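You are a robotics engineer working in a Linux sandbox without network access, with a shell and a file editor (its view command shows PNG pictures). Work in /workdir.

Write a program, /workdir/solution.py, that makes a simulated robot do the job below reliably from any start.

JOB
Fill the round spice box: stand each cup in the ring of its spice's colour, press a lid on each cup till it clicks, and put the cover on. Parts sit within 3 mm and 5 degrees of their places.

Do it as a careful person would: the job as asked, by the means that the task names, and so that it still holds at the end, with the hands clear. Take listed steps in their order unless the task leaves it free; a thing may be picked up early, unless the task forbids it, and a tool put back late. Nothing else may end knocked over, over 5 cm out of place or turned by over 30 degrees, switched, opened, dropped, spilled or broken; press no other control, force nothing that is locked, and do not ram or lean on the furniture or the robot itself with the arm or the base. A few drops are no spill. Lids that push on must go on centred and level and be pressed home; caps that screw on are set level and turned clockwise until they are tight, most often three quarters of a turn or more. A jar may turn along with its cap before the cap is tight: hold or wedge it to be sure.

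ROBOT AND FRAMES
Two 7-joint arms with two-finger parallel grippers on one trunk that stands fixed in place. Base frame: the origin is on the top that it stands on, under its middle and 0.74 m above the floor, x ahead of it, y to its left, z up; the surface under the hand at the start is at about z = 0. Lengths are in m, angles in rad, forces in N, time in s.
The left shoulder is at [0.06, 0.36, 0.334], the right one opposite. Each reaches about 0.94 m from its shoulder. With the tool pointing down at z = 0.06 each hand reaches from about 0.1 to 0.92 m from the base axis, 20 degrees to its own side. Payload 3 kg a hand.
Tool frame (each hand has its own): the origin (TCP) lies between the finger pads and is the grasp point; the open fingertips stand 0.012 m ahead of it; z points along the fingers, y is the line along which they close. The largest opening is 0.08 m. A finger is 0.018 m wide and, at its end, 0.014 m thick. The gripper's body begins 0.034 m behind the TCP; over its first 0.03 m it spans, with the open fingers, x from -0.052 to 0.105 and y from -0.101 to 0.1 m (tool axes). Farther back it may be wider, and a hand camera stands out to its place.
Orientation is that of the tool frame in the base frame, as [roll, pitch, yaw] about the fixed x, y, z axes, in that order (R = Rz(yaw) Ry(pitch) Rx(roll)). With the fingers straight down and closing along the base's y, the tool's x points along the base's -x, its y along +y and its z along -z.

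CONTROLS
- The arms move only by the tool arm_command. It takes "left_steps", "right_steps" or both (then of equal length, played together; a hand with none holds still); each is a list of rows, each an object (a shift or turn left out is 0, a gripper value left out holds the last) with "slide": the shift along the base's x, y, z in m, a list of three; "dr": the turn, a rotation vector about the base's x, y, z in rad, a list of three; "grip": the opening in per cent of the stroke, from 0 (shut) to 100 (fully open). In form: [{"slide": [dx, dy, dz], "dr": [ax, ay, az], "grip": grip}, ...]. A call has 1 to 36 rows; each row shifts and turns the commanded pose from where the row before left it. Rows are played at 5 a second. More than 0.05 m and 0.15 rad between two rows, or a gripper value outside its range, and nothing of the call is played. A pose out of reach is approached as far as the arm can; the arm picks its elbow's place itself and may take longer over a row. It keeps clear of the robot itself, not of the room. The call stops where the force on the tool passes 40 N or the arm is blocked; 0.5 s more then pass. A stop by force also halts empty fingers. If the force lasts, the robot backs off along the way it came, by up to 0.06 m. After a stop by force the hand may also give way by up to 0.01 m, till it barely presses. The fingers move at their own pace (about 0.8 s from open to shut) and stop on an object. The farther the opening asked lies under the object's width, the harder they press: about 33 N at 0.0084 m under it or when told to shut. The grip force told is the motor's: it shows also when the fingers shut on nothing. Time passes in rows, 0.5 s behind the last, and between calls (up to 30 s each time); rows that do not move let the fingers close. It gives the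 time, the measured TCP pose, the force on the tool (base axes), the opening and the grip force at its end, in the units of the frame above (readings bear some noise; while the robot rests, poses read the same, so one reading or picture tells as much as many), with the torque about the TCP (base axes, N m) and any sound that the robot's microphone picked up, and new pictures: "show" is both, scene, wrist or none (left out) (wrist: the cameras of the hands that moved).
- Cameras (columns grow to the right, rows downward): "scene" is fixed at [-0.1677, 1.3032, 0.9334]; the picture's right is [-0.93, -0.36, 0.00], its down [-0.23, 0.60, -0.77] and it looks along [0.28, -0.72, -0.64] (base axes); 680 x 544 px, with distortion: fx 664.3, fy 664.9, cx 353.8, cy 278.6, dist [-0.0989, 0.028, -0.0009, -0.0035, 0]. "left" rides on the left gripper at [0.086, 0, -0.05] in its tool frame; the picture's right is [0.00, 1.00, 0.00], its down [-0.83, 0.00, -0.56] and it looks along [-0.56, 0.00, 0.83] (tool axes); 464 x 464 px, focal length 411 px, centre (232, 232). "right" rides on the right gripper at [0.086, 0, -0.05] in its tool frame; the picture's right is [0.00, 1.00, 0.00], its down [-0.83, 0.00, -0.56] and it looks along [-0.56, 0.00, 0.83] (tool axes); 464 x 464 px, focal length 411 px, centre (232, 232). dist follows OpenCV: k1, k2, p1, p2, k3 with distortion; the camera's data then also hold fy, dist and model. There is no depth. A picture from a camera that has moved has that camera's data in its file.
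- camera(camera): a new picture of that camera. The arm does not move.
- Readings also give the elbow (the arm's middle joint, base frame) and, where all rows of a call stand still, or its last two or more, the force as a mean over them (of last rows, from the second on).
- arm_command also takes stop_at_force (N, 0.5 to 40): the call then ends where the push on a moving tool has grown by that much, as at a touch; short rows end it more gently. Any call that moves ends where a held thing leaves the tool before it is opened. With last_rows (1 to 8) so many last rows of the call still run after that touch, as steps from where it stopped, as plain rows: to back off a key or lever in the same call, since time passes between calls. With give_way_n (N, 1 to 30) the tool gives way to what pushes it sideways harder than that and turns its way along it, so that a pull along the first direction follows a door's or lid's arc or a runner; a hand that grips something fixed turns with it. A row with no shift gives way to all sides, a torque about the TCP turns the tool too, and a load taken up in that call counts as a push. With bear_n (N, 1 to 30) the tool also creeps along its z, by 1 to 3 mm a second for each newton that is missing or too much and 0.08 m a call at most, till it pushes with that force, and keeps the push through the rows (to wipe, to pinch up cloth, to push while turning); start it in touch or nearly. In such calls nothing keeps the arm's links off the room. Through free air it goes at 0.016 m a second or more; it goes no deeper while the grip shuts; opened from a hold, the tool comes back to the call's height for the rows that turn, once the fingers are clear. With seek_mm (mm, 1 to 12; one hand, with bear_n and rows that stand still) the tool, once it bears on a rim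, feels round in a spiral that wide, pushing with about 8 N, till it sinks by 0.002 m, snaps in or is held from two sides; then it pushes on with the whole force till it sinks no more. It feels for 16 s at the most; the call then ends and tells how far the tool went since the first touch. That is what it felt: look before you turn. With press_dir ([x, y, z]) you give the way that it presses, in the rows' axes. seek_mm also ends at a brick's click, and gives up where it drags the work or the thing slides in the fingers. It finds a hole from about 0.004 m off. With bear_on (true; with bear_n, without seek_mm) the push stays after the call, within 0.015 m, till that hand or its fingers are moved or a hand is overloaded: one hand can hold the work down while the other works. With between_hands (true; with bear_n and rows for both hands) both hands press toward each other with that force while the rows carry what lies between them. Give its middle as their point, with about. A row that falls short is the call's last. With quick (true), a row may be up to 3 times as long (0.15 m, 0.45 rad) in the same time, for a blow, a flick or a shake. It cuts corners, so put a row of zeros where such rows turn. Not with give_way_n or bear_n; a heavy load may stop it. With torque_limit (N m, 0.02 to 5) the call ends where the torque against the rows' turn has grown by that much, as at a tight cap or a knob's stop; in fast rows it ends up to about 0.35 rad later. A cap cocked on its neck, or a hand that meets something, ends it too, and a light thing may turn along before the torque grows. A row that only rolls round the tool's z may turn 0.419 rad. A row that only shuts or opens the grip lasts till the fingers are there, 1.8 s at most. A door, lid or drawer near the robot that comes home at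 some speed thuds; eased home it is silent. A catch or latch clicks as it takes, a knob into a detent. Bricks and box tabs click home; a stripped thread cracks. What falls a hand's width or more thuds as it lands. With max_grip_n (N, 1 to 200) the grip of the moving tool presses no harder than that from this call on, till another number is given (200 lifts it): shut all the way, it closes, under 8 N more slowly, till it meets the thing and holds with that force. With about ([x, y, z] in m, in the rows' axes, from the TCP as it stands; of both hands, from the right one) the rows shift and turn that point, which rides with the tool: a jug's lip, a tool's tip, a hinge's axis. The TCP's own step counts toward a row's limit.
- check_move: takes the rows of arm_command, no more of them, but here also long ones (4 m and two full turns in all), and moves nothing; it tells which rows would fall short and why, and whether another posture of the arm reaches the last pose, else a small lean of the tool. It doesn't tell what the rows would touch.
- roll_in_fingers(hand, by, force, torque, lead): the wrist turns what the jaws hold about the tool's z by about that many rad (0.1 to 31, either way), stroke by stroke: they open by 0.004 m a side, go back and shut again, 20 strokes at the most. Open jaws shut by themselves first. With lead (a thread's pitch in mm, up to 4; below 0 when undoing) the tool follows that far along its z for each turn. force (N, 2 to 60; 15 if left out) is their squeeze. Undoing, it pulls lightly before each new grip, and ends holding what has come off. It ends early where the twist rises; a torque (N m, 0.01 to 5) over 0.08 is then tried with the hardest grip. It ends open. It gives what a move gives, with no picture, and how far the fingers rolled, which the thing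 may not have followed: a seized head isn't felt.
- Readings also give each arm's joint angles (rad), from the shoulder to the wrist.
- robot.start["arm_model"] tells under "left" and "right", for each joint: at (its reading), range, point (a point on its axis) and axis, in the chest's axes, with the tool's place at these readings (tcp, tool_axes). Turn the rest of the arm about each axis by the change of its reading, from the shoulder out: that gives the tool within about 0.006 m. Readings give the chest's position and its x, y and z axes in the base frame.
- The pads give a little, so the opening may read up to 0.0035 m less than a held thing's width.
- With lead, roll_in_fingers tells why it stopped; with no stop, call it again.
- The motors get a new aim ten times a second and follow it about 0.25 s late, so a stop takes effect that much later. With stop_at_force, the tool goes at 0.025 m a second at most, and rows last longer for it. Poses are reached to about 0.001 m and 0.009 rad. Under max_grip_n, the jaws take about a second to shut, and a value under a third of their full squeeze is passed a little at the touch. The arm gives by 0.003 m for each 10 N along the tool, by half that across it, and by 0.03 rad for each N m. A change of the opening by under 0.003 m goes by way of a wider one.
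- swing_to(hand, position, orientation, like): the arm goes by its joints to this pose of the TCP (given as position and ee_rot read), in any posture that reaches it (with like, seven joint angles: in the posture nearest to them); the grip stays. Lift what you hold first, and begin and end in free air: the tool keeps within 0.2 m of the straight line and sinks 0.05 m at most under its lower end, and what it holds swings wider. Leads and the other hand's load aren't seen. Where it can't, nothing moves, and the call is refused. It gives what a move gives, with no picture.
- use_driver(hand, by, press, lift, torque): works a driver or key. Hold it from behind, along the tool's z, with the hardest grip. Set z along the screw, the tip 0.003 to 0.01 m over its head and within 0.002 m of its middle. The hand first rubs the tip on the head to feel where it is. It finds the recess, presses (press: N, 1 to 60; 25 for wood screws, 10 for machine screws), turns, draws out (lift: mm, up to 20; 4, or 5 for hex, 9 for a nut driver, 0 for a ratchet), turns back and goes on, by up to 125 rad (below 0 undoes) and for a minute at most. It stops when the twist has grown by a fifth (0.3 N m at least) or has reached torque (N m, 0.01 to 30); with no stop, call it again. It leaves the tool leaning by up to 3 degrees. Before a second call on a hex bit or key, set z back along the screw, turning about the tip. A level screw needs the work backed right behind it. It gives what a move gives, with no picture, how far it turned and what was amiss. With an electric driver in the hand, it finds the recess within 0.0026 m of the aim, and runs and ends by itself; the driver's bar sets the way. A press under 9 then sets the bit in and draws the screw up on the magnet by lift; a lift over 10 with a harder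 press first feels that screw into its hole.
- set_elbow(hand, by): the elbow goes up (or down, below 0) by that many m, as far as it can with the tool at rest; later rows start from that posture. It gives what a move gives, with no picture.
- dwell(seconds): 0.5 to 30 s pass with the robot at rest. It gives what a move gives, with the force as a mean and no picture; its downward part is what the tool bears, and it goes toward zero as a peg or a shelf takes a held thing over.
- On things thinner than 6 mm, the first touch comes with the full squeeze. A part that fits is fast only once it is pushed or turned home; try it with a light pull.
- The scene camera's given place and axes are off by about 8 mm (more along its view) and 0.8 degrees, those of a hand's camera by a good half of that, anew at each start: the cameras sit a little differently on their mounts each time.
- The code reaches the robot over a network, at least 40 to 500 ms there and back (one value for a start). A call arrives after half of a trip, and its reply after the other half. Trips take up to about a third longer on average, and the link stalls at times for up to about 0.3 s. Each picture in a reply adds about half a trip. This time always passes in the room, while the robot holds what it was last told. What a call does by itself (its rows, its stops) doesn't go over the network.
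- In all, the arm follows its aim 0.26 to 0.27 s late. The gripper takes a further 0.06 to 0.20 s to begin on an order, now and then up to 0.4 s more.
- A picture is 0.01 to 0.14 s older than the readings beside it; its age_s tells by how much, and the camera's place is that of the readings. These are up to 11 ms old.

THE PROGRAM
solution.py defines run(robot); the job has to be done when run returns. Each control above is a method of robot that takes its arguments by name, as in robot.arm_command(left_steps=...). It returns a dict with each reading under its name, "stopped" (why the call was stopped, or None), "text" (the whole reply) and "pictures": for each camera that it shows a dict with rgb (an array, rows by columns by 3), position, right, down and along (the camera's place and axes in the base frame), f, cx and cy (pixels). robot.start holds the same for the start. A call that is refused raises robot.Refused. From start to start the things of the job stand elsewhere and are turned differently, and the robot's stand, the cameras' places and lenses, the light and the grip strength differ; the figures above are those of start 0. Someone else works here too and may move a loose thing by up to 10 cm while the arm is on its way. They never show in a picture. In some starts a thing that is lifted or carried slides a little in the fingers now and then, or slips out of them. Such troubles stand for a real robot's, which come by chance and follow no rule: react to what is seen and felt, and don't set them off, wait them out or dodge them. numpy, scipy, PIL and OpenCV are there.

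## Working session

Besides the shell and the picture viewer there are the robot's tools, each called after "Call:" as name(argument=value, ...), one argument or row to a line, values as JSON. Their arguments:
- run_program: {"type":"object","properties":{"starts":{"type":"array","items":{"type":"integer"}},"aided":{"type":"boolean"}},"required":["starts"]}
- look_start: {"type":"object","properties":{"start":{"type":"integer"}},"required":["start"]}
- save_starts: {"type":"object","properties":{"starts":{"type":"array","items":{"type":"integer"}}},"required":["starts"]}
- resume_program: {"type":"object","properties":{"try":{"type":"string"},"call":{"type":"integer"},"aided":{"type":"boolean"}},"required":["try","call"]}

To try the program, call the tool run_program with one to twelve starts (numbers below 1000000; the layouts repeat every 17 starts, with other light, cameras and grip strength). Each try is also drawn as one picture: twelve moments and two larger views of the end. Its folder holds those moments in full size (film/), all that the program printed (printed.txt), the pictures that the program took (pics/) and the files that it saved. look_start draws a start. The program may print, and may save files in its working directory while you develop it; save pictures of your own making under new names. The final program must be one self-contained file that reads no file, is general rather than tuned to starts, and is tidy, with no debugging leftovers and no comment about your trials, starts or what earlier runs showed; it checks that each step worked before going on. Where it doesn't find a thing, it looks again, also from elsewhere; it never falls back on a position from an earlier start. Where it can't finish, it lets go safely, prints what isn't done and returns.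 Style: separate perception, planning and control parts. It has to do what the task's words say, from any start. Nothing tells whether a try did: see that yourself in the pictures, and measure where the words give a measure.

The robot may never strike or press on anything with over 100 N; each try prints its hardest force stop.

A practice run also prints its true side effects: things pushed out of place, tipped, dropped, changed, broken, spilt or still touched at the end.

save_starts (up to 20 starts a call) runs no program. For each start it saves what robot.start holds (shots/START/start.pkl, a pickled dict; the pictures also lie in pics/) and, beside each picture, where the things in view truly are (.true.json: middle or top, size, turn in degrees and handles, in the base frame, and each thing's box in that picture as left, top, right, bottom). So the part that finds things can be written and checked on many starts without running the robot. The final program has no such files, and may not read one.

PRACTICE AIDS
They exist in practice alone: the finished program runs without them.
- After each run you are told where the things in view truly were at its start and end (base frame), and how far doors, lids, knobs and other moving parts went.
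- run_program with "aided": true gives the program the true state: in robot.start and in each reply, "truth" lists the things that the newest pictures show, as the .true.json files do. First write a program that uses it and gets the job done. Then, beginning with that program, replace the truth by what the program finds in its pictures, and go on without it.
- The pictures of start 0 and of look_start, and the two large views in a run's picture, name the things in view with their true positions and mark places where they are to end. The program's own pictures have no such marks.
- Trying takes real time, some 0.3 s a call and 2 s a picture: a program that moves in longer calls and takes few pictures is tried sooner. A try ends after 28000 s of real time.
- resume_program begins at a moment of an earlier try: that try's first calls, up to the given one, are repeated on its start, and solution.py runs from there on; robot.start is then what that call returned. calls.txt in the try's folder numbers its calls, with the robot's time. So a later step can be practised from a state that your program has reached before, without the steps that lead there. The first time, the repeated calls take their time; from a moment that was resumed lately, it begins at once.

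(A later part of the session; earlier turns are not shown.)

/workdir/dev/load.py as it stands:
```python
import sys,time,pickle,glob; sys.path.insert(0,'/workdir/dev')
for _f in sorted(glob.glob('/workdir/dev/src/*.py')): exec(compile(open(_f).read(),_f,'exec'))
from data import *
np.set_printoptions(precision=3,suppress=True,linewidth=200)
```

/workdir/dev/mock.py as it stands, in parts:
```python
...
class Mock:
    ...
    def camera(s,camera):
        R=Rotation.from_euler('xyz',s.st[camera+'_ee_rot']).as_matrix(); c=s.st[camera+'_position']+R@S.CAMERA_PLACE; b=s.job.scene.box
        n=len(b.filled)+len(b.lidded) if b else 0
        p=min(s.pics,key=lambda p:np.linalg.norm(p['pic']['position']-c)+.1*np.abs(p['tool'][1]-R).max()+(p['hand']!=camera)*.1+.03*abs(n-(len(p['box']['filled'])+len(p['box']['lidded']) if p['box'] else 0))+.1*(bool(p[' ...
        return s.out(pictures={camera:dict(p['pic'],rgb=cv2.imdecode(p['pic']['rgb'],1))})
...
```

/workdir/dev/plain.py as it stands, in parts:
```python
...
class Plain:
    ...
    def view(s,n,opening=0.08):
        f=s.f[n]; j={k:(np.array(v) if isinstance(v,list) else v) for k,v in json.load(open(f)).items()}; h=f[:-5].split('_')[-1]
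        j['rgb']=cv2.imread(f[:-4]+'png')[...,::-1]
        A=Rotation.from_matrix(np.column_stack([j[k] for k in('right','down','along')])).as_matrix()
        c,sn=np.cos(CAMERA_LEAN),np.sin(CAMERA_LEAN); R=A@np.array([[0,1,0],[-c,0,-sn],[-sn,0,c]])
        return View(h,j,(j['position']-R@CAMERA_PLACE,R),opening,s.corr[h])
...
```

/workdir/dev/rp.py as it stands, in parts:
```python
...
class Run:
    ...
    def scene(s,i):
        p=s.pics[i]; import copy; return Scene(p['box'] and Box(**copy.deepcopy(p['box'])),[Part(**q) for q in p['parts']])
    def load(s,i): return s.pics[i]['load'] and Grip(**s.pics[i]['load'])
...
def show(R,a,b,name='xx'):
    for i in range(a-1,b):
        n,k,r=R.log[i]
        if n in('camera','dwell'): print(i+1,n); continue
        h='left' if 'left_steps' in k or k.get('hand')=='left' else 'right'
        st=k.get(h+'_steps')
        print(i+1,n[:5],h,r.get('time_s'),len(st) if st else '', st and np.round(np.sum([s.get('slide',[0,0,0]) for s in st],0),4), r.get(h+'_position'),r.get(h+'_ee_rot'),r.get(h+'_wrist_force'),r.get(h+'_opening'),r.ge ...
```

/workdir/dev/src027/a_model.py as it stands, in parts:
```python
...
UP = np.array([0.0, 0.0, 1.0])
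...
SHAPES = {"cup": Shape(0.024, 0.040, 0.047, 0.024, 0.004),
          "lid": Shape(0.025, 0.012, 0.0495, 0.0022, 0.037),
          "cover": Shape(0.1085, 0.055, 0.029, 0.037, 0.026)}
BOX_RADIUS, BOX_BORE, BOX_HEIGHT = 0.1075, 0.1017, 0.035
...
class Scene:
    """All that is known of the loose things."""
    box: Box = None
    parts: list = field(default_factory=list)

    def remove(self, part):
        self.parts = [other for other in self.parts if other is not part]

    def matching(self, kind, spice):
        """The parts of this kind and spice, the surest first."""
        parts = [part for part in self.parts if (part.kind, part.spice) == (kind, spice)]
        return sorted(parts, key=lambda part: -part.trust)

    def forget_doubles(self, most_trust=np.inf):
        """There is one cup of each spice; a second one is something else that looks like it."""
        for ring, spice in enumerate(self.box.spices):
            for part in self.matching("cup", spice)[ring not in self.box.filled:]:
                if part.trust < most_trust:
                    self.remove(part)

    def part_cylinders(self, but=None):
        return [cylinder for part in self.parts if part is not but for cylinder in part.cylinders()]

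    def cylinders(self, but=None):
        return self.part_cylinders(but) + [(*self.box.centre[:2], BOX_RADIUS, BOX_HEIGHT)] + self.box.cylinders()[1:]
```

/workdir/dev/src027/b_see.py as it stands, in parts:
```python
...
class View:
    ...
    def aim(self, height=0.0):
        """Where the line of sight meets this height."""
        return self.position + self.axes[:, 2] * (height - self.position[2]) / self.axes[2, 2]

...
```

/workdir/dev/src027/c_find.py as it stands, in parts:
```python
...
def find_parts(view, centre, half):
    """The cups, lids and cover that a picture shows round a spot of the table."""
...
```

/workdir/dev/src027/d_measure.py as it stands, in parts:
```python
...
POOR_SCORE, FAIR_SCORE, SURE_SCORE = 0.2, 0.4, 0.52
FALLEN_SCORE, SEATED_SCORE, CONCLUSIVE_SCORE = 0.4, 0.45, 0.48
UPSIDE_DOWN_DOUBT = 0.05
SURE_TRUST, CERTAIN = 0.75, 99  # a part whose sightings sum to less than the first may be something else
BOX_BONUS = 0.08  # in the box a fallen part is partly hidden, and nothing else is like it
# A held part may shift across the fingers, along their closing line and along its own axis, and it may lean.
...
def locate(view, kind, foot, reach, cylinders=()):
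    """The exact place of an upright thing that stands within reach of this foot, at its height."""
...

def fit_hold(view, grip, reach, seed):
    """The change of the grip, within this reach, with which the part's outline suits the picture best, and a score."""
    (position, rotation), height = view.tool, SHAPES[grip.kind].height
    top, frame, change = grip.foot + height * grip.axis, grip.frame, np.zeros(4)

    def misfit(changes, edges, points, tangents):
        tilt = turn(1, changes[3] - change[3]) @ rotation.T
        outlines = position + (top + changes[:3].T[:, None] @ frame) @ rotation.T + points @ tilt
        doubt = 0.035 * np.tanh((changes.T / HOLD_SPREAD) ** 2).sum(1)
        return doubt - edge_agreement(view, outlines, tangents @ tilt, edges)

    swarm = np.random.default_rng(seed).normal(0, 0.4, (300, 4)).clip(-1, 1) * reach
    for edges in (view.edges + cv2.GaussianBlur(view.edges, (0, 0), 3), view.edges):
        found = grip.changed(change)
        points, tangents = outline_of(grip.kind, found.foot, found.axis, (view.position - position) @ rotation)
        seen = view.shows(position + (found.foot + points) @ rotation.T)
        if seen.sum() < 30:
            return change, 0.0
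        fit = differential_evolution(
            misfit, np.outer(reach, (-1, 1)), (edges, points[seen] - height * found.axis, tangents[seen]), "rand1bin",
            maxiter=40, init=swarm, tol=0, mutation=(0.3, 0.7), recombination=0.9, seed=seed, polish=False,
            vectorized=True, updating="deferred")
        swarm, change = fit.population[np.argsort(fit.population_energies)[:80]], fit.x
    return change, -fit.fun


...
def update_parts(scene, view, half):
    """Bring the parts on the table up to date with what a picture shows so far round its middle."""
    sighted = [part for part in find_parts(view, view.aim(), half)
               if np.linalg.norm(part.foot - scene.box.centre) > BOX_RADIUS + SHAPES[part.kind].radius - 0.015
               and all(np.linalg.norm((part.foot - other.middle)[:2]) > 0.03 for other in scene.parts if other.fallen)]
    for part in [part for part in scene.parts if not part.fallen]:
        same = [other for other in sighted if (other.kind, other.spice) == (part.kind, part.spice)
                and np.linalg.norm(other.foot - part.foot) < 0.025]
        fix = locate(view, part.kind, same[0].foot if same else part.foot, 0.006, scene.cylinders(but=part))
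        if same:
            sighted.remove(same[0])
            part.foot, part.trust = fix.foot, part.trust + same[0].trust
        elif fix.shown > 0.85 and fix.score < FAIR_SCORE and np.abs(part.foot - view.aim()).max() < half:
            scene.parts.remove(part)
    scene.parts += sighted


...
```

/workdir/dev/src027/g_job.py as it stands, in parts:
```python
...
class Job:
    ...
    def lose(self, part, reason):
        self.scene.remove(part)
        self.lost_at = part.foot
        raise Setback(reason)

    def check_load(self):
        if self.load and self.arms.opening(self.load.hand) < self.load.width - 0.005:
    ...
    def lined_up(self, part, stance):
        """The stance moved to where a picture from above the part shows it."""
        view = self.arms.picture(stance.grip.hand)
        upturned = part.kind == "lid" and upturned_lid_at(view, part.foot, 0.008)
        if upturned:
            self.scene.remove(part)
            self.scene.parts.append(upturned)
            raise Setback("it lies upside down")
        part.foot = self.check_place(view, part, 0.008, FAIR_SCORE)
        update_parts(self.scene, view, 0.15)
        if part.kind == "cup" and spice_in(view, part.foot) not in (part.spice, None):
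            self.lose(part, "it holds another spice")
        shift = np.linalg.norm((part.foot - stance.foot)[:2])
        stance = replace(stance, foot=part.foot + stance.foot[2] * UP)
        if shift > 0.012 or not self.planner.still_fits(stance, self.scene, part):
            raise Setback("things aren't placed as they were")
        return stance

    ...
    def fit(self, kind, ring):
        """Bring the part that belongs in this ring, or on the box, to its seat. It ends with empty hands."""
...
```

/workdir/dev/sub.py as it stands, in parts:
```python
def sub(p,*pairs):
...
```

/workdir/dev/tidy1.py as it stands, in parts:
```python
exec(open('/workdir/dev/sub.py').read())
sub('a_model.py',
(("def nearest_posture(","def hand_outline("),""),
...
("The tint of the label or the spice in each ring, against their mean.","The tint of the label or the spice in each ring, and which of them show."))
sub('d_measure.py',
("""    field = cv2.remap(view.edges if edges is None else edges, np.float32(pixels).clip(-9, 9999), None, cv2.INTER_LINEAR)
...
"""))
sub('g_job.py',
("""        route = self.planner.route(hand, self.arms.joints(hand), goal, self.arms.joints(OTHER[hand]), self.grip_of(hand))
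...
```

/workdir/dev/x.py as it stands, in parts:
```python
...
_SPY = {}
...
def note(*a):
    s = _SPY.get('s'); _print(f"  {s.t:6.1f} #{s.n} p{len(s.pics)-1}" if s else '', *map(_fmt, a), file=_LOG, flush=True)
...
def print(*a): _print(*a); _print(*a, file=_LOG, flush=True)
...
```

```bash
cd /workdir; sed -n 4,30p runs/024_start35/notes.txt | cut -c1-220; ls runs/024_start35 runs/024_start31 runs/024_start27; diff -r dev/src024 dev/src027 | grep '^[<>]' | cut -c1-170 | head -150
```

```text
   163.6 #86 p23 take salt cup(0.283,-0.212 t2.5) [left lean 0.00 yaw 6.02 at [0.283, -0.212, 0.0] c0.1 m1.06] [left lean 0.00 yaw 6.38 at [0.334, 0.009, 0.004] c0.1 m0.48]
   197.6 #87 p23 REFUSED swing_to it found no way there; nothing moved {'hand': 'right', 'position': [0.17472764974629384, -0.6291305676564097, 0.7198644180579937], 'like': [-1.281976194928552, -1.0343855344585484, -0.01
   209.6 #93 p24 place fix(0.2855,-0.2120 s0.65 v1.00) [2.64 0.44 0.  ]
   214.4 #96 p25 place fix(0.2860,-0.2119 s0.65 v1.00) [0.51 0.07 0.  ]
   218.5 #99 p26 place fix(0.2863,-0.2118 s0.57 v0.82) [0.78 0.12 0.  ]
   222.3 #101 p26 at grasp [ 0.49 -0.42 -0.1 ]
   224.3 #102 p26 closed 0.0473
   235.2 #108 p27 held [0. 0. 0.] 0.0 0.58
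   235.2 #108 p27 seat fix(0.3339,0.0095 s0.68 v0.78) [0. 0. 0.]
   235.2 #108 p27 box [0.2  0.25 0.  ]
   239.9 #109 p27 entry [ 0.    0.33 16.9 ]
   243.4 #110 p27 pushed [-0.47 -0.27 -0.  ] 0 [0.1 0.  0. ] True
   250.1 #114 p28 seated fix(0.3332,0.0092 s0.59 v0.84) [-0.71 -0.35  0.  ] 0
   250.1 #114 p28 take cinnamon cup(0.515,-0.168 t1.4) [right lean -0.15 yaw 0.65 at [0.515, -0.168, 0.0] c0.4 m0.56] [right lean -0.15 yaw 1.54 at [0.335, 0.073, 0.004] c0.3 m0.63]
   270.0 #122 p29 place fix(0.5151,-0.1697 s0.64 v1.00) [ 0.45 -1.27  0.  ]
   274.6 #125 p30 place fix(0.5149,-0.1700 s0.69 v1.00) [-0.15 -0.3   0.  ]
   278.7 #128 p31 place fix(0.5151,-0.1697 s0.73 v1.00) [0. 0. 0.]
   281.8 #130 p31 at grasp [ 0.51 -0.32 -0.01]
   283.5 #131 p31 closed 0.0473
   285.8 #132 p31 SHIFT cup 1 [-0.06  0.05  0.  ]
SHIFT cup
   296.8 #138 p31 INJECT cup 1 moving
INJECT cup 1 moving
cinnamon cup: it has left the fingers
   312.0 #146 p32 looked
   378.3 #188 p44 new spots [ 0.38 -0.03  0.  ]
   425.8 #203 p48 fallen? cinnamon cup(0.332,0.012 t0.5) [0.33 0.01 0.02] [ 0.03 -0.07  1.  ] 0.5000031864388195
runs/024_start27:
calls.txt
film.png
notes.txt
printed.txt
solution.py

runs/024_start31:
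calls.txt
film.png
notes.txt
printed.txt
solution.py

runs/024_start35:
calls.txt
film.png
notes.txt
printed.txt
solution.py
> OVERTURNING_LEANS = (-0.7, 0.8)  # and so far to stand an upturned lid on its edge, which it holds higher up
< def nearest_posture(hand, position, rotation, joints):
<     """Joints (n, 7) near the given ones that reach the tool poses, and whether they do."""
<     joints = np.atleast_2d(joints)
<     for _ in range(12):
<         at, axes, jacobian = tool_jacobian(hand, joints)
<         error = np.c_[position - at, Rotation.from_matrix(rotation @ axes.transpose(0, 2, 1)).as_rotvec()]
<         if np.abs(error).max() < 2e-5:
<             break
<         joints = joints + least_step(jacobian, error)
<     return joints, (np.abs(error).max(1) < 3e-4) & (joint_margin(joints).min(1) > 0.015)
< 
< 
<             grip = replace(self, lean=np.clip(lean, *RIGHTING_LEANS) if part.fallen else lean)
>             limits = OVERTURNING_LEANS if part.kind == "lid" and part.axis[2] < -0.9 else RIGHTING_LEANS
>             grip = replace(self, lean=np.clip(lean, *limits) if part.fallen else lean)
<         return sorted((part for part in self.parts if (part.kind, part.spice) == (kind, spice)), key=lambda part: -part.trust)
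>         parts = [part for part in self.parts if (part.kind, part.spice) == (kind, spice)]
>         return sorted(parts, key=lambda part: -part.trust)
> def upturned_lid_score(plan):
>     return 0.5 * plan.brightening(0.0222) - 0.5 * plan.brightening(0.0255)
> 
> 
<     top = plan(SHAPES["lid"].height)
<     for score, point in top.peaks(lid_score(top), 0.58, 0.02):
>     lids = plan(SHAPES["lid"].height)
>     for score, point in lids.peaks(lid_score(lids), 0.58, 0.02):
>     for score, point in lids.peaks(upturned_lid_score(lids), 0.62, 0.02):
>         if is_free(point * LEVEL) and looks_like_lid(view, point * LEVEL):
>             found.append(Part("lid", point * LEVEL, trust=score))
<     """The tint of the label or the spice in each ring, against their mean."""
>     """The tint of the label or the spice in each ring, and which of them show."""
> def name_spices(tints):
>     """The spice for each of the seven labels."""
>     difference = (tints - tints.mean(0))[:, None] - (TINT_TABLE - TINT_TABLE.mean(0))
>     return tuple(SPICES[i] for i in linear_sum_assignment(np.linalg.norm(difference * TINT_WEIGHT, axis=2))[1])
> 
> 
<                                          [cells[..., i, 1], cells[..., i, 0]], order=1).clip(0.2) - 0.2 for i in range(7))
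>                                          [cells[..., i, 1], cells[..., i, 0]], order=1).clip(0.2) - 0.2
>                  for i in range(7))
<             if not box.spices:
<                 cost = np.linalg.norm(((tints - tints.mean(0))[:, None] - TINT_TABLE + TINT_TABLE.mean(0)) * TINT_WEIGHT, axis=2)
<                 found.spices = tuple(SPICES[i] for i in linear_sum_assignment(cost)[1])
>             found.spices = box.spices or name_spices(tints)
<     """Where things of a part's size have turned up on the map, the largest first."""
>     """Where things of a part's size have turned up on the map, in front of the clutter at the back."""
<     blobs = sorted((map_points()[labels == label + 1] for label in range(count)), key=len, reverse=True)
<     return [blob.mean(0) for blob in blobs if len(blob) > 8]
>     blobs = [map_points()[labels == label + 1] for label in range(count)]
>     return [blob.mean(0) for blob in blobs if len(blob) > 8 and blob[:, 0].mean() < TALL_FROM + 0.04]
>     "upturned lid": ((0.0226, 0.0115, 0), (0.0253, 0.012, 0), (0.019, 0.002, -1), (0.0253, 0.002, 1)),
< FALLEN_SCORE, SEATED_SCORE = 0.4, 0.45
> FALLEN_SCORE, SEATED_SCORE, CONCLUSIVE_SCORE = 0.4, 0.45, 0.48
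> SURE_TRUST, CERTAIN = 0.75, 99  # a part whose sightings sum to less than the first may be something else
> def at_pixels(image, pixels, interpolation=cv2.INTER_LINEAR):
>     return cv2.remap(image, np.float32(pixels).clip(-9, 9999), None, interpolation)
> 
> 
<     field = cv2.remap(view.edges if edges is None else edges, np.float32(pixels).clip(-9, 9999), None, cv2.INTER_LINEAR)
<     return np.average((field[..., 0] * (y * y - x * x) - field[..., 1] * 2 * x * y) / (x * x + y * y + 1e-12), 1, counted)
>     edges = at_pixels(view.edges if edges is None else edges, pixels)
>     along = (edges[..., 0] * (y * y - x * x) - edges[..., 1] * 2 * x * y) / (x * x + y * y + 1e-12)
>     return np.average(along, 1, counted)
<     return feet, edge_agreement(view, feet.reshape(-1, 1, 3) + points[seen], tangents[seen]).reshape(feet.shape[:2]), seen.mean()
>     scores = edge_agreement(view, feet.reshape(-1, 1, 3) + points[seen], tangents[seen])
>     return feet, scores.reshape(feet.shape[:2]), seen.mean()
> def upturned_lid_at(view, foot, reach):
>     """The lid near this spot of the table as a fallen part, if it lies upside down; else None."""
>     upright, upturned = (locate(view, kind, foot, reach) for kind in ("lid", "upturned lid"))
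>     if upturned.score < max(upright.score, FAIR_SCORE):
>         return None
>     return Part("lid", upturned.foot + SHAPES["lid"].height * UP, trust=CERTAIN, fallen=True, axis=-UP)
> 
> 
<         fit = differential_evolution(misfit, np.outer(reach, (-1, 1)), (edges, points[seen] - height * found.axis, tangents[seen]),
<                                      "rand1bin", maxiter=40, init=swarm, tol=0, mutation=(0.3, 0.7), recombination=0.9,
<                                      seed=seed, polish=False, vectorized=True, updating="deferred")
>         fit = differential_evolution(
>             misfit, np.outer(reach, (-1, 1)), (edges, points[seen] - height * found.axis, tangents[seen]), "rand1bin",
>             maxiter=40, init=swarm, tol=0, mutation=(0.3, 0.7), recombination=0.9, seed=seed, polish=False,
>             vectorized=True, updating="deferred")
<                if np.linalg.norm(part.foot - scene.box.centre) > BOX_RADIUS + SHAPES[part.kind].radius - 0.015]
<     sighted = [part for part in sighted if all(np.linalg.norm((part.foot - other.middle)[:2]) > 0.03 for other in scene.parts if other.fallen)]
>                if np.linalg.norm(part.foot - scene.box.centre) > BOX_RADIUS + SHAPES[part.kind].radius - 0.015
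>                and all(np.linalg.norm((part.foot - other.middle)[:2]) > 0.03 for other in scene.parts if other.fallen)]
<     """What is uppermost in each ring (the ring itself, a cup or a lid) and the wall: kind, foot and what may hide it."""
>     """For what is uppermost in each ring, and for the wall: its kind, its foot and what may hide it."""
<     rings = [(uppermost[box.state(i)], box.ring(i), box.cylinders(but=i)) for i in range(7)]
<     return [(kind, ring + height * UP, around) for (kind, height), ring, around in rings] + [("box", box.centre, box.cylinders()[1:])]
>     rings = [(kind, box.ring(i) + height * UP, box.cylinders(but=i))
>              for i in range(7) for kind, height in [uppermost[box.state(i)]]]
>     return rings + [("box", box.centre, box.cylinders()[1:])]
<         votes = votes + shown * ndimage.map_coordinates(cv2.GaussianBlur(scores, (3, 3), 0.6), [cells[..., 1], cells[..., 0]], order=1)
>         scores = cv2.GaussianBlur(scores, (3, 3), 0.6)
>         votes = votes + shown * ndimage.map_coordinates(scores, [cells[..., 1], cells[..., 0]], order=1)
<             fixes = [locate(view, kind, foot, reach, around) for kind, foot, around in (box_outlines(rough[1])[:7] if rough else [])]
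>             rings = box_outlines(rough[1])[:7] if rough else []
>             fixes = [locate(view, kind, foot, reach, around) for kind, foot, around in rings]
<     "cup": ((0.0207, 0.04, 0, 0.1, 1), (0.024, 0.0335, 1, 0.3, 1), (0.024, 0.0026, 1, 0.1, 1), (0.0219, 0.0394, 1, -0.8, 0.1),
<             (0.0218, 0, 0, -0.7, 0.1), (0.024, 0.0026, 0, -1, -0.6), (0.024, 0.0335, 1, -1, -0.6)),
<     "lid": ((0.019, 0.012, 0, 0.1, 1), (0.025, 0.0115, -1, 0.1, 1), (0.025, 0.0115, 1, -1, 1), (0.0253, 0.0005, 1, -1, 1),
<             (0.0253, 0.0005, -1, -1, 0), (0.019, 0.011, 0, -1, -0.75)),
>     "cup": ((0.0207, 0.04, 0, 0.1, 1), (0.024, 0.0335, 1, 0.3, 1), (0.024, 0.0026, 1, 0.1, 1),
>             (0.0219, 0.0394, 1, -0.8, 0.1), (0.0218, 0, 0, -0.7, 0.1), (0.024, 0.0026, 0, -1, -0.6),
>             (0.024, 0.0335, 1, -1, -0.6)),
>     "lid": ((0.019, 0.012, 0, 0.1, 1), (0.025, 0.0115, -1, 0.1, 1), (0.025, 0.0115, 1, -1, 1),
>             (0.0253, 0.0005, 1, -1, 1), (0.0253, 0.0005, -1, -1, 0), (0.0226, 0.0005, 0, -1, -0.6),
>             (0.019, 0.01, -1, -1, -0.6)),
<     flanks = np.linspace(0, 0.85 * shape.height, round(count * shape.height / 0.13) + 2)[1:-1] if kind != "cover" else []
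<     rows += [(*(shape.radius * heading(angle) + height * UP), *UP, -0.9, 0.9) for height in flanks for angle in (0.1, np.pi - 0.1)]
>     if kind != "cover":
>         flanks = np.linspace(0, 0.85 * shape.height, round(count * shape.height / 0.13) + 2)[1:-1]
>         rows += [(*(shape.radius * heading(angle) + height * UP), *UP, -0.9, 0.9)
>                  for height in flanks for angle in (0.1, np.pi - 0.1)]
<         self.relief = 0.003 * sum(cylinder_distance(self.grid + z * UP, self.cylinders) < -0.002 for z in np.arange(0, 0.05, 0.003))
>         self.relief = 0.003 * sum(cylinder_distance(self.grid + z * UP, self.cylinders) < -0.002
>                                   for z in np.arange(0, 0.05, 0.003))
<         sunk = np.maximum(half_height(self.kind, axes[:, 2]) - middles[:, 2], solid - cylinder_distance(middles, self.cylinders))
<         sunk = np.maximum(sunk, 0.012 - cdist(middles, self.known).min(1))
>         sunk = np.maximum.reduce([half_height(self.kind, axes[:, 2]) - middles[:, 2],
>                                   solid - cylinder_distance(middles, self.cylinders),
>                                   0.012 - cdist(middles, self.known).min(1)])
<         shown = facing & (points[..., 2] >= cv2.remap(horizon, np.float32(view.project(points)).clip(-9, 9999), None, cv2.INTER_NEAREST))
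>         shown = facing & (points[..., 2] >= at_pixels(horizon, view.project(points), cv2.INTER_NEAREST))
<         body = np.vstack({"cup": [rim + top, rim, rim / 2], "lid": [rim + top, rim, rim / 2 + top], "cover": [rim + top]}[self.kind])
>         body = np.vstack([rim + top] + {"cup": [rim, rim / 2], "lid": [rim, rim / 2 + top], "cover": []}[self.kind])
<         middles = self.spot + self.reach * np.sqrt(self.random.random((count, 1))) * heading(self.random.uniform(0, 2 * np.pi, count))
<         poses = np.c_[middles + UP, axes]
>         offsets = np.sqrt(self.random.random((count, 1))) * heading(self.random.uniform(0, 2 * np.pi, count))
>         poses = np.c_[self.spot + self.reach * offsets + UP, axes]
<         """So many of these poses, good and spread out, each bettered by random steps of these sizes (mm), the best first."""
>         """So many of these poses, good and spread out, bettered by random steps of these sizes (mm); the best first."""
<         poses = np.c_[middles, axes, scores][np.argsort(0.02 * np.log1p(betters_nearby(middles, scores)) - scores)[:keep]]
>         order = np.argsort(0.02 * np.log1p(betters_nearby(middles, scores)) - scores)
>         poses = np.c_[middles, axes, scores][order[:keep]]
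<         """The exact pose near this one, either way up. Its trust is the mean of its scores by all edges and by new ones."""
>         """The exact pose near this one, either way up. Its trust is its mean score by all edges and by new ones."""
<         table = edge_table(self.kind, 60)
<         middles, axes, score = self.climb(middles, axes, [view.edges for view in self.views], table, 60, (2, 1.5, 1, 1, 0.5, 0.3, 0.2))
<         bonus = BOX_BONUS * (np.linalg.norm(middles[0] - self.scene.box.centre) < BOX_RADIUS) - UPSIDE_DOWN_DOUBT * min(axes[0, 2], 0)
>         table, all_edges = edge_table(self.kind, 60), [view.edges for view in self.views]
>         middles, axes, score = self.climb(middles, axes, all_edges, table, 60, (2, 1.5, 1, 1, 0.5, 0.3, 0.2))
>         in_box = np.linalg.norm(middles[0] - self.scene.box.centre) < BOX_RADIUS
>         bonus = BOX_BONUS * in_box - UPSIDE_DOWN_DOUBT * min(axes[0, 2], 0)
<         return [self.polish(seat + SHAPES[self.kind].height / 2 * UP, UP) for seat in seats if np.linalg.norm(seat - self.spot) < self.reach]
>         return [self.polish(Part(self.kind, seat).middle, UP)
>                 for seat in seats if np.linalg.norm(seat - self.spot) < self.reach]
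>     limits = {"cup": (0.003, 0.15), "lid": (0.004, 0.2) if clicked else (0.0015, 0.06), "cover": (0.002, 0.018)}
>     height, tilt = limits[part.kind]
```

```bash
cd /workdir; cat > dev/p1.py <<'E'
exec(open('/workdir/dev/sub.py').read())
sub('d_measure.py',
('''    "upturned lid": (''','''    "upturned cup": ((0.022, 0.04, 1), (0.024, 0.0378, 0), (0.024, 0.0065, 1)),
    "upturned lid": ('''),
('''UPSIDE_DOWN_DOUBT = 0.05
''','''UPSIDE_DOWN_DOUBT = 0.05
UPTURNED_LEAD = {"cup": 0.08, "lid": 0.0}  # by so much the upturned outline must suit a picture better
'''),
(('def upturned_lid_at','def fit_hold'),'''def seen_upturned(view, part, reach):
    """A cup or a lid on the table as a fallen part, if the picture shows it upside down; else None."""
    if part.kind not in UPTURNED_LEAD:
        return None
    upright, upturned = (locate(view, kind, part.foot, reach) for kind in (part.kind, "upturned " + part.kind))
    note("upturned?", upright, upturned)
    if upturned.score < max(upright.score + UPTURNED_LEAD[part.kind], FAIR_SCORE):
        return None
    return replace(part, foot=upturned.foot + SHAPES[part.kind].height * UP, trust=CERTAIN, fallen=True, axis=-UP)


'''),
('''    sighted = [part for part in find_parts(view, view.aim(), half)
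               if np.linalg.norm(part.foot - scene.box.centre) > BOX_RADIUS + SHAPES[part.kind].radius - 0.015
               and all(np.linalg.norm((part.foot - other.middle)[:2]) > 0.03 for other in scene.parts if other.fallen)]
''','''    sighted = [part for part in find_parts(view, view.aim(), half) if scene.is_credible(part)]
'''))
sub('a_model.py',
('''    parts: list = field(default_factory=list)

''','''    parts: list = field(default_factory=list)
    refuted: list = field(default_factory=list)  # parts that weren't as they seemed when a hand came for them

    def is_credible(self, part):
        """No part stands in the box's place, or in a fallen one's, or where its like has twice proved false."""
        def near(others, reach):
            return [other for other in others if np.linalg.norm((part.foot - other.middle)[:2]) < reach]

        errors = [other for other in near(self.refuted, 0.012) if (other.kind, other.spice) == (part.kind, part.spice)]
        return (np.linalg.norm(part.foot - self.box.centre) > BOX_RADIUS + SHAPES[part.kind].radius - 0.015
                and not any(other.fallen for other in near(self.parts, 0.03)) and len(errors) < 2)

'''))
sub('g_job.py',
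('''        self.scene.remove(part)
        self.lost_at = part.foot
''','''        self.scene.remove(part)
        if not part.fallen:
            self.scene.refuted.append(part)
        self.lost_at = part.foot
'''),
('''part.kind == "lid" and upturned_lid_at(view, part.foot, 0.008)''','''seen_upturned(view, part, 0.008)'''))
E
python3 dev/p1.py
cat > dev/e8.py <<'E'

def _truth(self, name):
    T = self.arms.robot.r.camera(camera='scene').get('truth') or []
    T += [t for p in _SPY['s'].pics[-1:] for t in p['truth'] or []]
    note('TRUTH', sorted({(str(t['centre']), t['tilt']) for t in T if name in t['name'] and (name != 'cup lid' or abs(t['centre'][2] - .043) > .001)}))
_sd = Job.set_down
def _sd2(self, stance, spice):
    _sd(self, stance, spice); _truth(self, spice + ' cup' if spice else 'cup lid')
Job.set_down = _sd2
E
cat > dev/e9.py <<'E'

Job.fill_box = lambda self: self.fit('cup', 0)
E
dev/build.sh dev/x.py dev/e8.py dev/e9.py; sed -n 126,160p runs/028_start114/calls.txt | tr '\n' ';'; python3 - <<'E'
import json,glob,numpy as np
for f in sorted(glob.glob('/workdir/runs/028_start114/pics/1[0-6][0-9]_*.json')): print(f[-14:],json.load(open(f))['position'])
E
```

```text
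2156 solution.py
126 193.4 s swing_to;127 194.7 s swing_to;128 195.8 s dwell;129 195.8 s camera;130 198.3 s swing_to;131 200.9 s swing_to;132 203.3 s arm_command;133 204.4 s dwell;134 204.5 s camera;135 206.0 s swing_to;136 207.1 s dwell;137 207.2 s camera;138 208.8 s swing_to;139 209.9 s dwell;140 210.0 s camera;141 212.0 s swing_to;142 213.1 s dwell;143 213.2 s camera;144 214.8 s swing_to;145 215.9 s dwell;146 216.0 s camera;147 225.3 s swing_to;148 226.3 s arm_command;149 227.4 s dwell;150 227.4 s camera;151 229.6 s swing_to;152 232.6 s swing_to;153 234.5 s swing_to;154 236.9 s swing_to;155 239.8 s swing_to;156 240.8 s dwell;157 240.9 s camera;158 245.0 s swing_to;159 247.0 s swing_to;160 248.1 s dwell;101_right.json [0.386, 0.0823, 0.2275]
104_right.json [0.4208, 0.2108, 0.193]
110_right.json [0.3594, -0.3061, 0.1873]
113_right.json [0.3496, -0.3131, 0.151]
117_right.json [0.3448, -0.3141, 0.1153]
/131_left.json [0.426, 0.129, 0.3979]
/136_left.json [0.1622, 0.7034, 0.5585]
/139_left.json [0.375, 0.5327, 0.5587]
/142_left.json [0.4148, 0.3142, 0.5587]
/146_left.json [0.3003, 0.0969, 0.5584]
/149_left.json [0.5308, 0.2249, 0.4968]
/153_left.json [0.4893, 0.5944, 0.4968]
159_right.json [0.3492, -0.5709, 0.5604]
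162_right.json [0.4172, -0.396, 0.5599]
166_right.json [0.3688, -0.178, 0.5603]
169_right.json [0.1788, -0.0221, 0.5601]
```

Call:
resume_program(
  try="028_start114",
  call=146,
  aided=true,
)

```text
start 114: the program ran to its end; ended at 629 s after 262 calls; force stops 0; side effects: none; picture: runs/029_start114/film.png
truly, at the start (base frame, m): round spice box middle [0.342, 0.153, 0.018], turned -91.0 degrees; salt cup middle [0.403, -0.282, 0.02], turned 130.0 degrees; turmeric cup middle [0.12, -0.088, 0.02], turned -134.0 degrees; chilli cup middle [0.138, 0.033, 0.02], turned 104.0 degrees; cardamom cup middle [0.123, -0.173, 0.02], turned 47.0 degrees; pepper cup middle [0.353, -0.16, 0.02], turned -108.0 degrees; coriander cup middle [0.303, -0.019, 0.02], turned 141.0 degrees; cinnamon cup middle [0.392, -0.059, 0.02], turned -94.0 degrees; box cover middle [0.402, 0.425, 0.028], turned 91.0 degrees; cup lid middle [0.477, -0.15, 0.006], turned -62.0 degrees; cup lid middle [0.265, -0.213, 0.006], turned 23.0 degrees; cup lid middle [0.056, 0.17, 0.006], turned 21.0 degrees; cup lid middle [0.14, 0.135, 0.006], turned -161.0 degrees; cup lid middle [0.205, 0.544, 0.006], turned -15.0 degrees; cup lid middle [0.145, 0.46, 0.006], turned 65.0 degrees; cup lid middle [0.355, 0.605, 0.006], turned 64.0 degrees
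truly, at the end (base frame, m): round spice box middle [0.342, 0.153, 0.018], turned -91.0 degrees; salt cup middle [0.43, 0.048, 0.02], turned -78.0 degrees; turmeric cup middle [0.12, -0.088, 0.02], turned -134.0 degrees; chilli cup middle [0.138, 0.033, 0.02], turned 104.0 degrees; cardamom cup middle [0.123, -0.173, 0.02], turned 47.0 degrees; pepper cup middle [0.353, -0.16, 0.02], turned -108.0 degrees; coriander cup middle [0.303, -0.019, 0.02], turned 141.0 degrees; cinnamon cup middle [0.392, -0.059, 0.02], turned -94.0 degrees; box cover middle [0.402, 0.425, 0.028], turned 91.0 degrees; cup lid middle [0.477, -0.15, 0.006], turned -62.0 degrees; cup lid middle [0.265, -0.213, 0.006], turned 23.0 degrees; cup lid middle [0.056, 0.17, 0.006], turned 21.0 degrees; cup lid middle [0.14, 0.135, 0.006], turned -161.0 degrees; cup lid middle [0.205, 0.544, 0.006], turned -15.0 degrees; cup lid middle [0.355, 0.605, 0.006], turned 64.0 degrees
salt cup: it lies upside down
salt cup: the fingers met something on the way down
salt cup: it lies upside down
salt cup: the fingers met something on the way down
salt cup: it lies upside down
salt cup: the fingers met something on the way down
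salt cup: it lies upside down
salt cup: the fingers met something on the way down
Not fitted: the salt cup, the turmeric cup, the chilli cup, the cardamom cup, the pepper cup, the coriander cup, the cinnamon cup, the salt lid, the turmeric lid, the chilli lid, the cardamom lid, the pepper lid, the coriander lid, the cinnamon lid, the cover.
real 370 cpu 55
```

```bash
cd /workdir; cut -c1-250 runs/029_start114/notes.txt; cat > dev/v5.py <<'E'
exec(open('/workdir/dev/rp.py').read())
R=Run(sys.argv[1])
for i,(n,k,r) in enumerate(R.log):
    if r.get('stopped'): show(R,i,i+1); h='left' if 'left_steps' in k else 'right'; print(r[h+'_wrist_torque'])
E
python3 dev/v5.py 029_start114
```

```text
   268.4 #44 p11 survey 12  lid(0.197,0.549 t2.9)  lid(0.137,0.466 t2.9)  lid(0.347,0.606 t2.8)  cover(0.394,0.426 t1.9)  lid(0.138,0.143 t2.0)  lid(0.058,0.171 t2.4) chilli cup(0.140,0.034 t2.4) pepper cup(0.354,-0.160 t4.0) cinnamon cup(0.392,-0.05
   337.4 #86 p23 calibrated True {'left': array([-0.74,  8.11, -0.77,  2.57, -4.65, -0.92]), 'right': array([-0.14,  2.61,  1.01,  8.3 ,  2.25, -3.76])} [342.12 152.55   0.  ] 148.73611442884646 ('salt', 'turmeric', 'chilli', 'cardamom', 'pepper', 'c
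   337.4 #86 p23 survey 12  lid(0.143,0.461 t2.9)  lid(0.203,0.545 t2.9)  lid(0.353,0.605 t2.8)  cover(0.401,0.425 t1.8)  lid(0.139,0.136 t2.0)  lid(0.056,0.169 t2.4) chilli cup(0.138,0.033 t2.4) salt cup(0.429,0.050 t2.2) cinnamon cup(0.390,-0.058 t
   337.4 #86 p23 take salt cup(0.429,0.050 t2.2) [right lean 0.00 yaw 2.36 at [0.429, 0.05, 0.0] c0.3 m0.85] [right lean 0.00 yaw 2.60 at [0.342, 0.153, 0.004] c0.1 m0.97]
   352.6 #90 p24 upturned? fix(0.4291,0.0502 s0.35 v1.00) fix(0.4301,0.0486 s0.66 v1.00)
salt cup: it lies upside down
   352.6 #90 p24 take salt cup(0.430,0.049 t99.0) [left lean 0.86 yaw 4.19 at [0.43, 0.049, 0.0] c1.5 m0.90] [left lean -0.50 yaw 2.09 at [0.24, -0.1, 0.0] c0.2 m0.57]
salt cup: the fingers met something on the way down
   382.4 #104 p25 looked cinnamon cup(0.392,-0.060 t4.5) coriander cup(0.304,-0.019 t2.3) salt cup(0.431,0.048 t0.7)
   425.8 #141 p36 take salt cup(0.430,0.050 t1.6) [right lean 0.00 yaw 5.63 at [0.43, 0.05, 0.0] c0.2 m0.57] [right lean 0.00 yaw 5.74 at [0.342, 0.153, 0.004] c0.1 m0.44]
   436.7 #145 p37 upturned? fix(0.4317,0.0464 s0.32 v1.00) fix(0.4306,0.0484 s0.65 v1.00)
salt cup: it lies upside down
   436.7 #145 p37 take salt cup(0.431,0.048 t99.0) [left lean 0.86 yaw 4.19 at [0.431, 0.048, 0.0] c1.5 m0.90] [left lean -0.50 yaw 2.09 at [0.24, -0.1, 0.0] c0.2 m0.57]
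salt cup: the fingers met something on the way down
   466.9 #159 p38 looked cinnamon cup(0.392,-0.059 t8.2) coriander cup(0.304,-0.019 t5.1) salt cup(0.431,0.050 t0.6)
   508.4 #196 p49 take salt cup(0.430,0.050 t3.0) [right lean 0.00 yaw 5.63 at [0.43, 0.05, 0.0] c0.3 m0.57] [right lean 0.00 yaw 5.74 at [0.342, 0.153, 0.004] c0.1 m0.44]
   518.8 #200 p50 upturned? fix(0.4317,0.0464 s0.32 v1.00) fix(0.4304,0.0482 s0.68 v1.00)
salt cup: it lies upside down
   518.8 #200 p50 take salt cup(0.430,0.048 t99.0) [right lean -0.55 yaw 0.79 at [0.43, 0.048, 0.0] c1.4 m0.11] [right lean 0.80 yaw 5.76 at [0.42, -0.24, 0.0] c0.4 m0.79]
salt cup: the fingers met something on the way down
   546.0 #211 p51 looked cinnamon cup(0.391,-0.059 t11.8) coriander cup(0.303,-0.019 t7.6) salt cup(0.429,0.049 t0.6)
   590.3 #248 p62 take salt cup(0.429,0.049 t3.5) [right lean 0.00 yaw 5.63 at [0.429, 0.049, 0.0] c0.3 m0.57] [right lean 0.00 yaw 5.74 at [0.342, 0.153, 0.004] c0.1 m0.44]
   601.7 #252 p63 upturned? fix(0.4306,0.0481 s0.31 v1.00) fix(0.4307,0.0481 s0.66 v1.00)
salt cup: it lies upside down
   601.7 #252 p63 take salt cup(0.431,0.048 t99.0) [right lean 0.86 yaw 3.67 at [0.431, 0.048, 0.0] c5.7 m0.30] [right lean -0.50 yaw 2.62 at [0.42, -0.24, 0.0] c0.4 m0.58]
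salt cup: the fingers met something on the way down
Not fitted: the salt cup, the turmeric cup, the chilli cup, the cardamom cup, the pepper cup, the coriander cup, the cinnamon cup, the salt lid, the turmeric lid, the chilli lid, the cardamom lid, the pepper lid, the coriander lid, the cinnamon lid, 
real 370 cpu 55
98 arm_c left 371.6 5 [ 0.016  0.027 -0.037] [0.425, 0.0387, 0.0778] [3.14, -0.861, 1.054] [0.2, -0.8, 0.7] 0.0609 [0.942, 0.506, 0.016, 2.14, -0.866, 1.141, -0.487]   []
99 arm_c left 373.7 3 [ 0.003  0.006 -0.035] [0.4265, 0.0431, 0.0492] [-3.129, -0.857, 1.035] [0.8, -0.4, 2.4] 0.0609 [0.935, 0.569, 0.01, 2.128, -0.89, 1.1, -0.464] stopped in row 3 (left hand): the force on the tool changed by as much  []
[0.02, 0.06, 0.01]
153 arm_c left 456.8 5 [ 0.016  0.028 -0.037] [0.4247, 0.0376, 0.0758] [-3.138, -0.859, 1.043] [0.7, -0.2, 0.1] 0.0609 [0.934, 0.511, 0.028, 2.138, -0.871, 1.141, -0.487]   []
154 arm_c left 458.8 3 [ 0.004  0.007 -0.033] [0.4273, 0.0421, 0.0495] [3.14, -0.864, 1.049] [-0.4, -0.3, 2.4] 0.061 [0.93, 0.572, 0.017, 2.121, -0.899, 1.108, -0.45] stopped in row 3 (left hand): the force on the tool changed by as much  []
[0.03, 0.08, 0.01]
203 arm_c right 527.8 4 [ 0.016  0.015 -0.038] [0.4244, 0.0422, 0.0756] [-3.14, 0.553, -2.358] [0.0, 0.4, -0.3] 0.0519 [0.955, 0.496, -0.113, 2.505, -0.016, -0.407, 0.103]   []
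204 arm_c right 529.9 3 [ 0.004  0.004 -0.033] [0.4281, 0.046, 0.0499] [-3.138, 0.55, -2.351] [-0.1, 0.3, 0.7] 0.0519 [0.941, 0.581, -0.101, 2.456, -0.023, -0.442, 0.105] stopped in row 3 (right hand): the force on the tool changed by as muc  []
[0.02, 0.03, -0.03]
257 arm_c right 615.3 5 [ 0.027  0.016 -0.037] [0.4214, 0.0416, 0.0754] [-3.134, -0.864, 0.518] [0.7, 0.2, -0.1] 0.0518 [0.04, 0.559, 0.766, 2.367, -2.506, 0.688, -0.688]   []
258 arm_c right 617.4 3 [ 0.005  0.004 -0.033] [0.4245, 0.0458, 0.0497] [3.14, -0.859, 0.525] [0.2, 0.4, 2.0] 0.0518 [0.075, 0.644, 0.728, 2.33, -2.538, 0.731, -0.693] stopped in row 3 (right hand): the force on the tool changed by as muc  []
[0.04, -0.01, -0.01]
```

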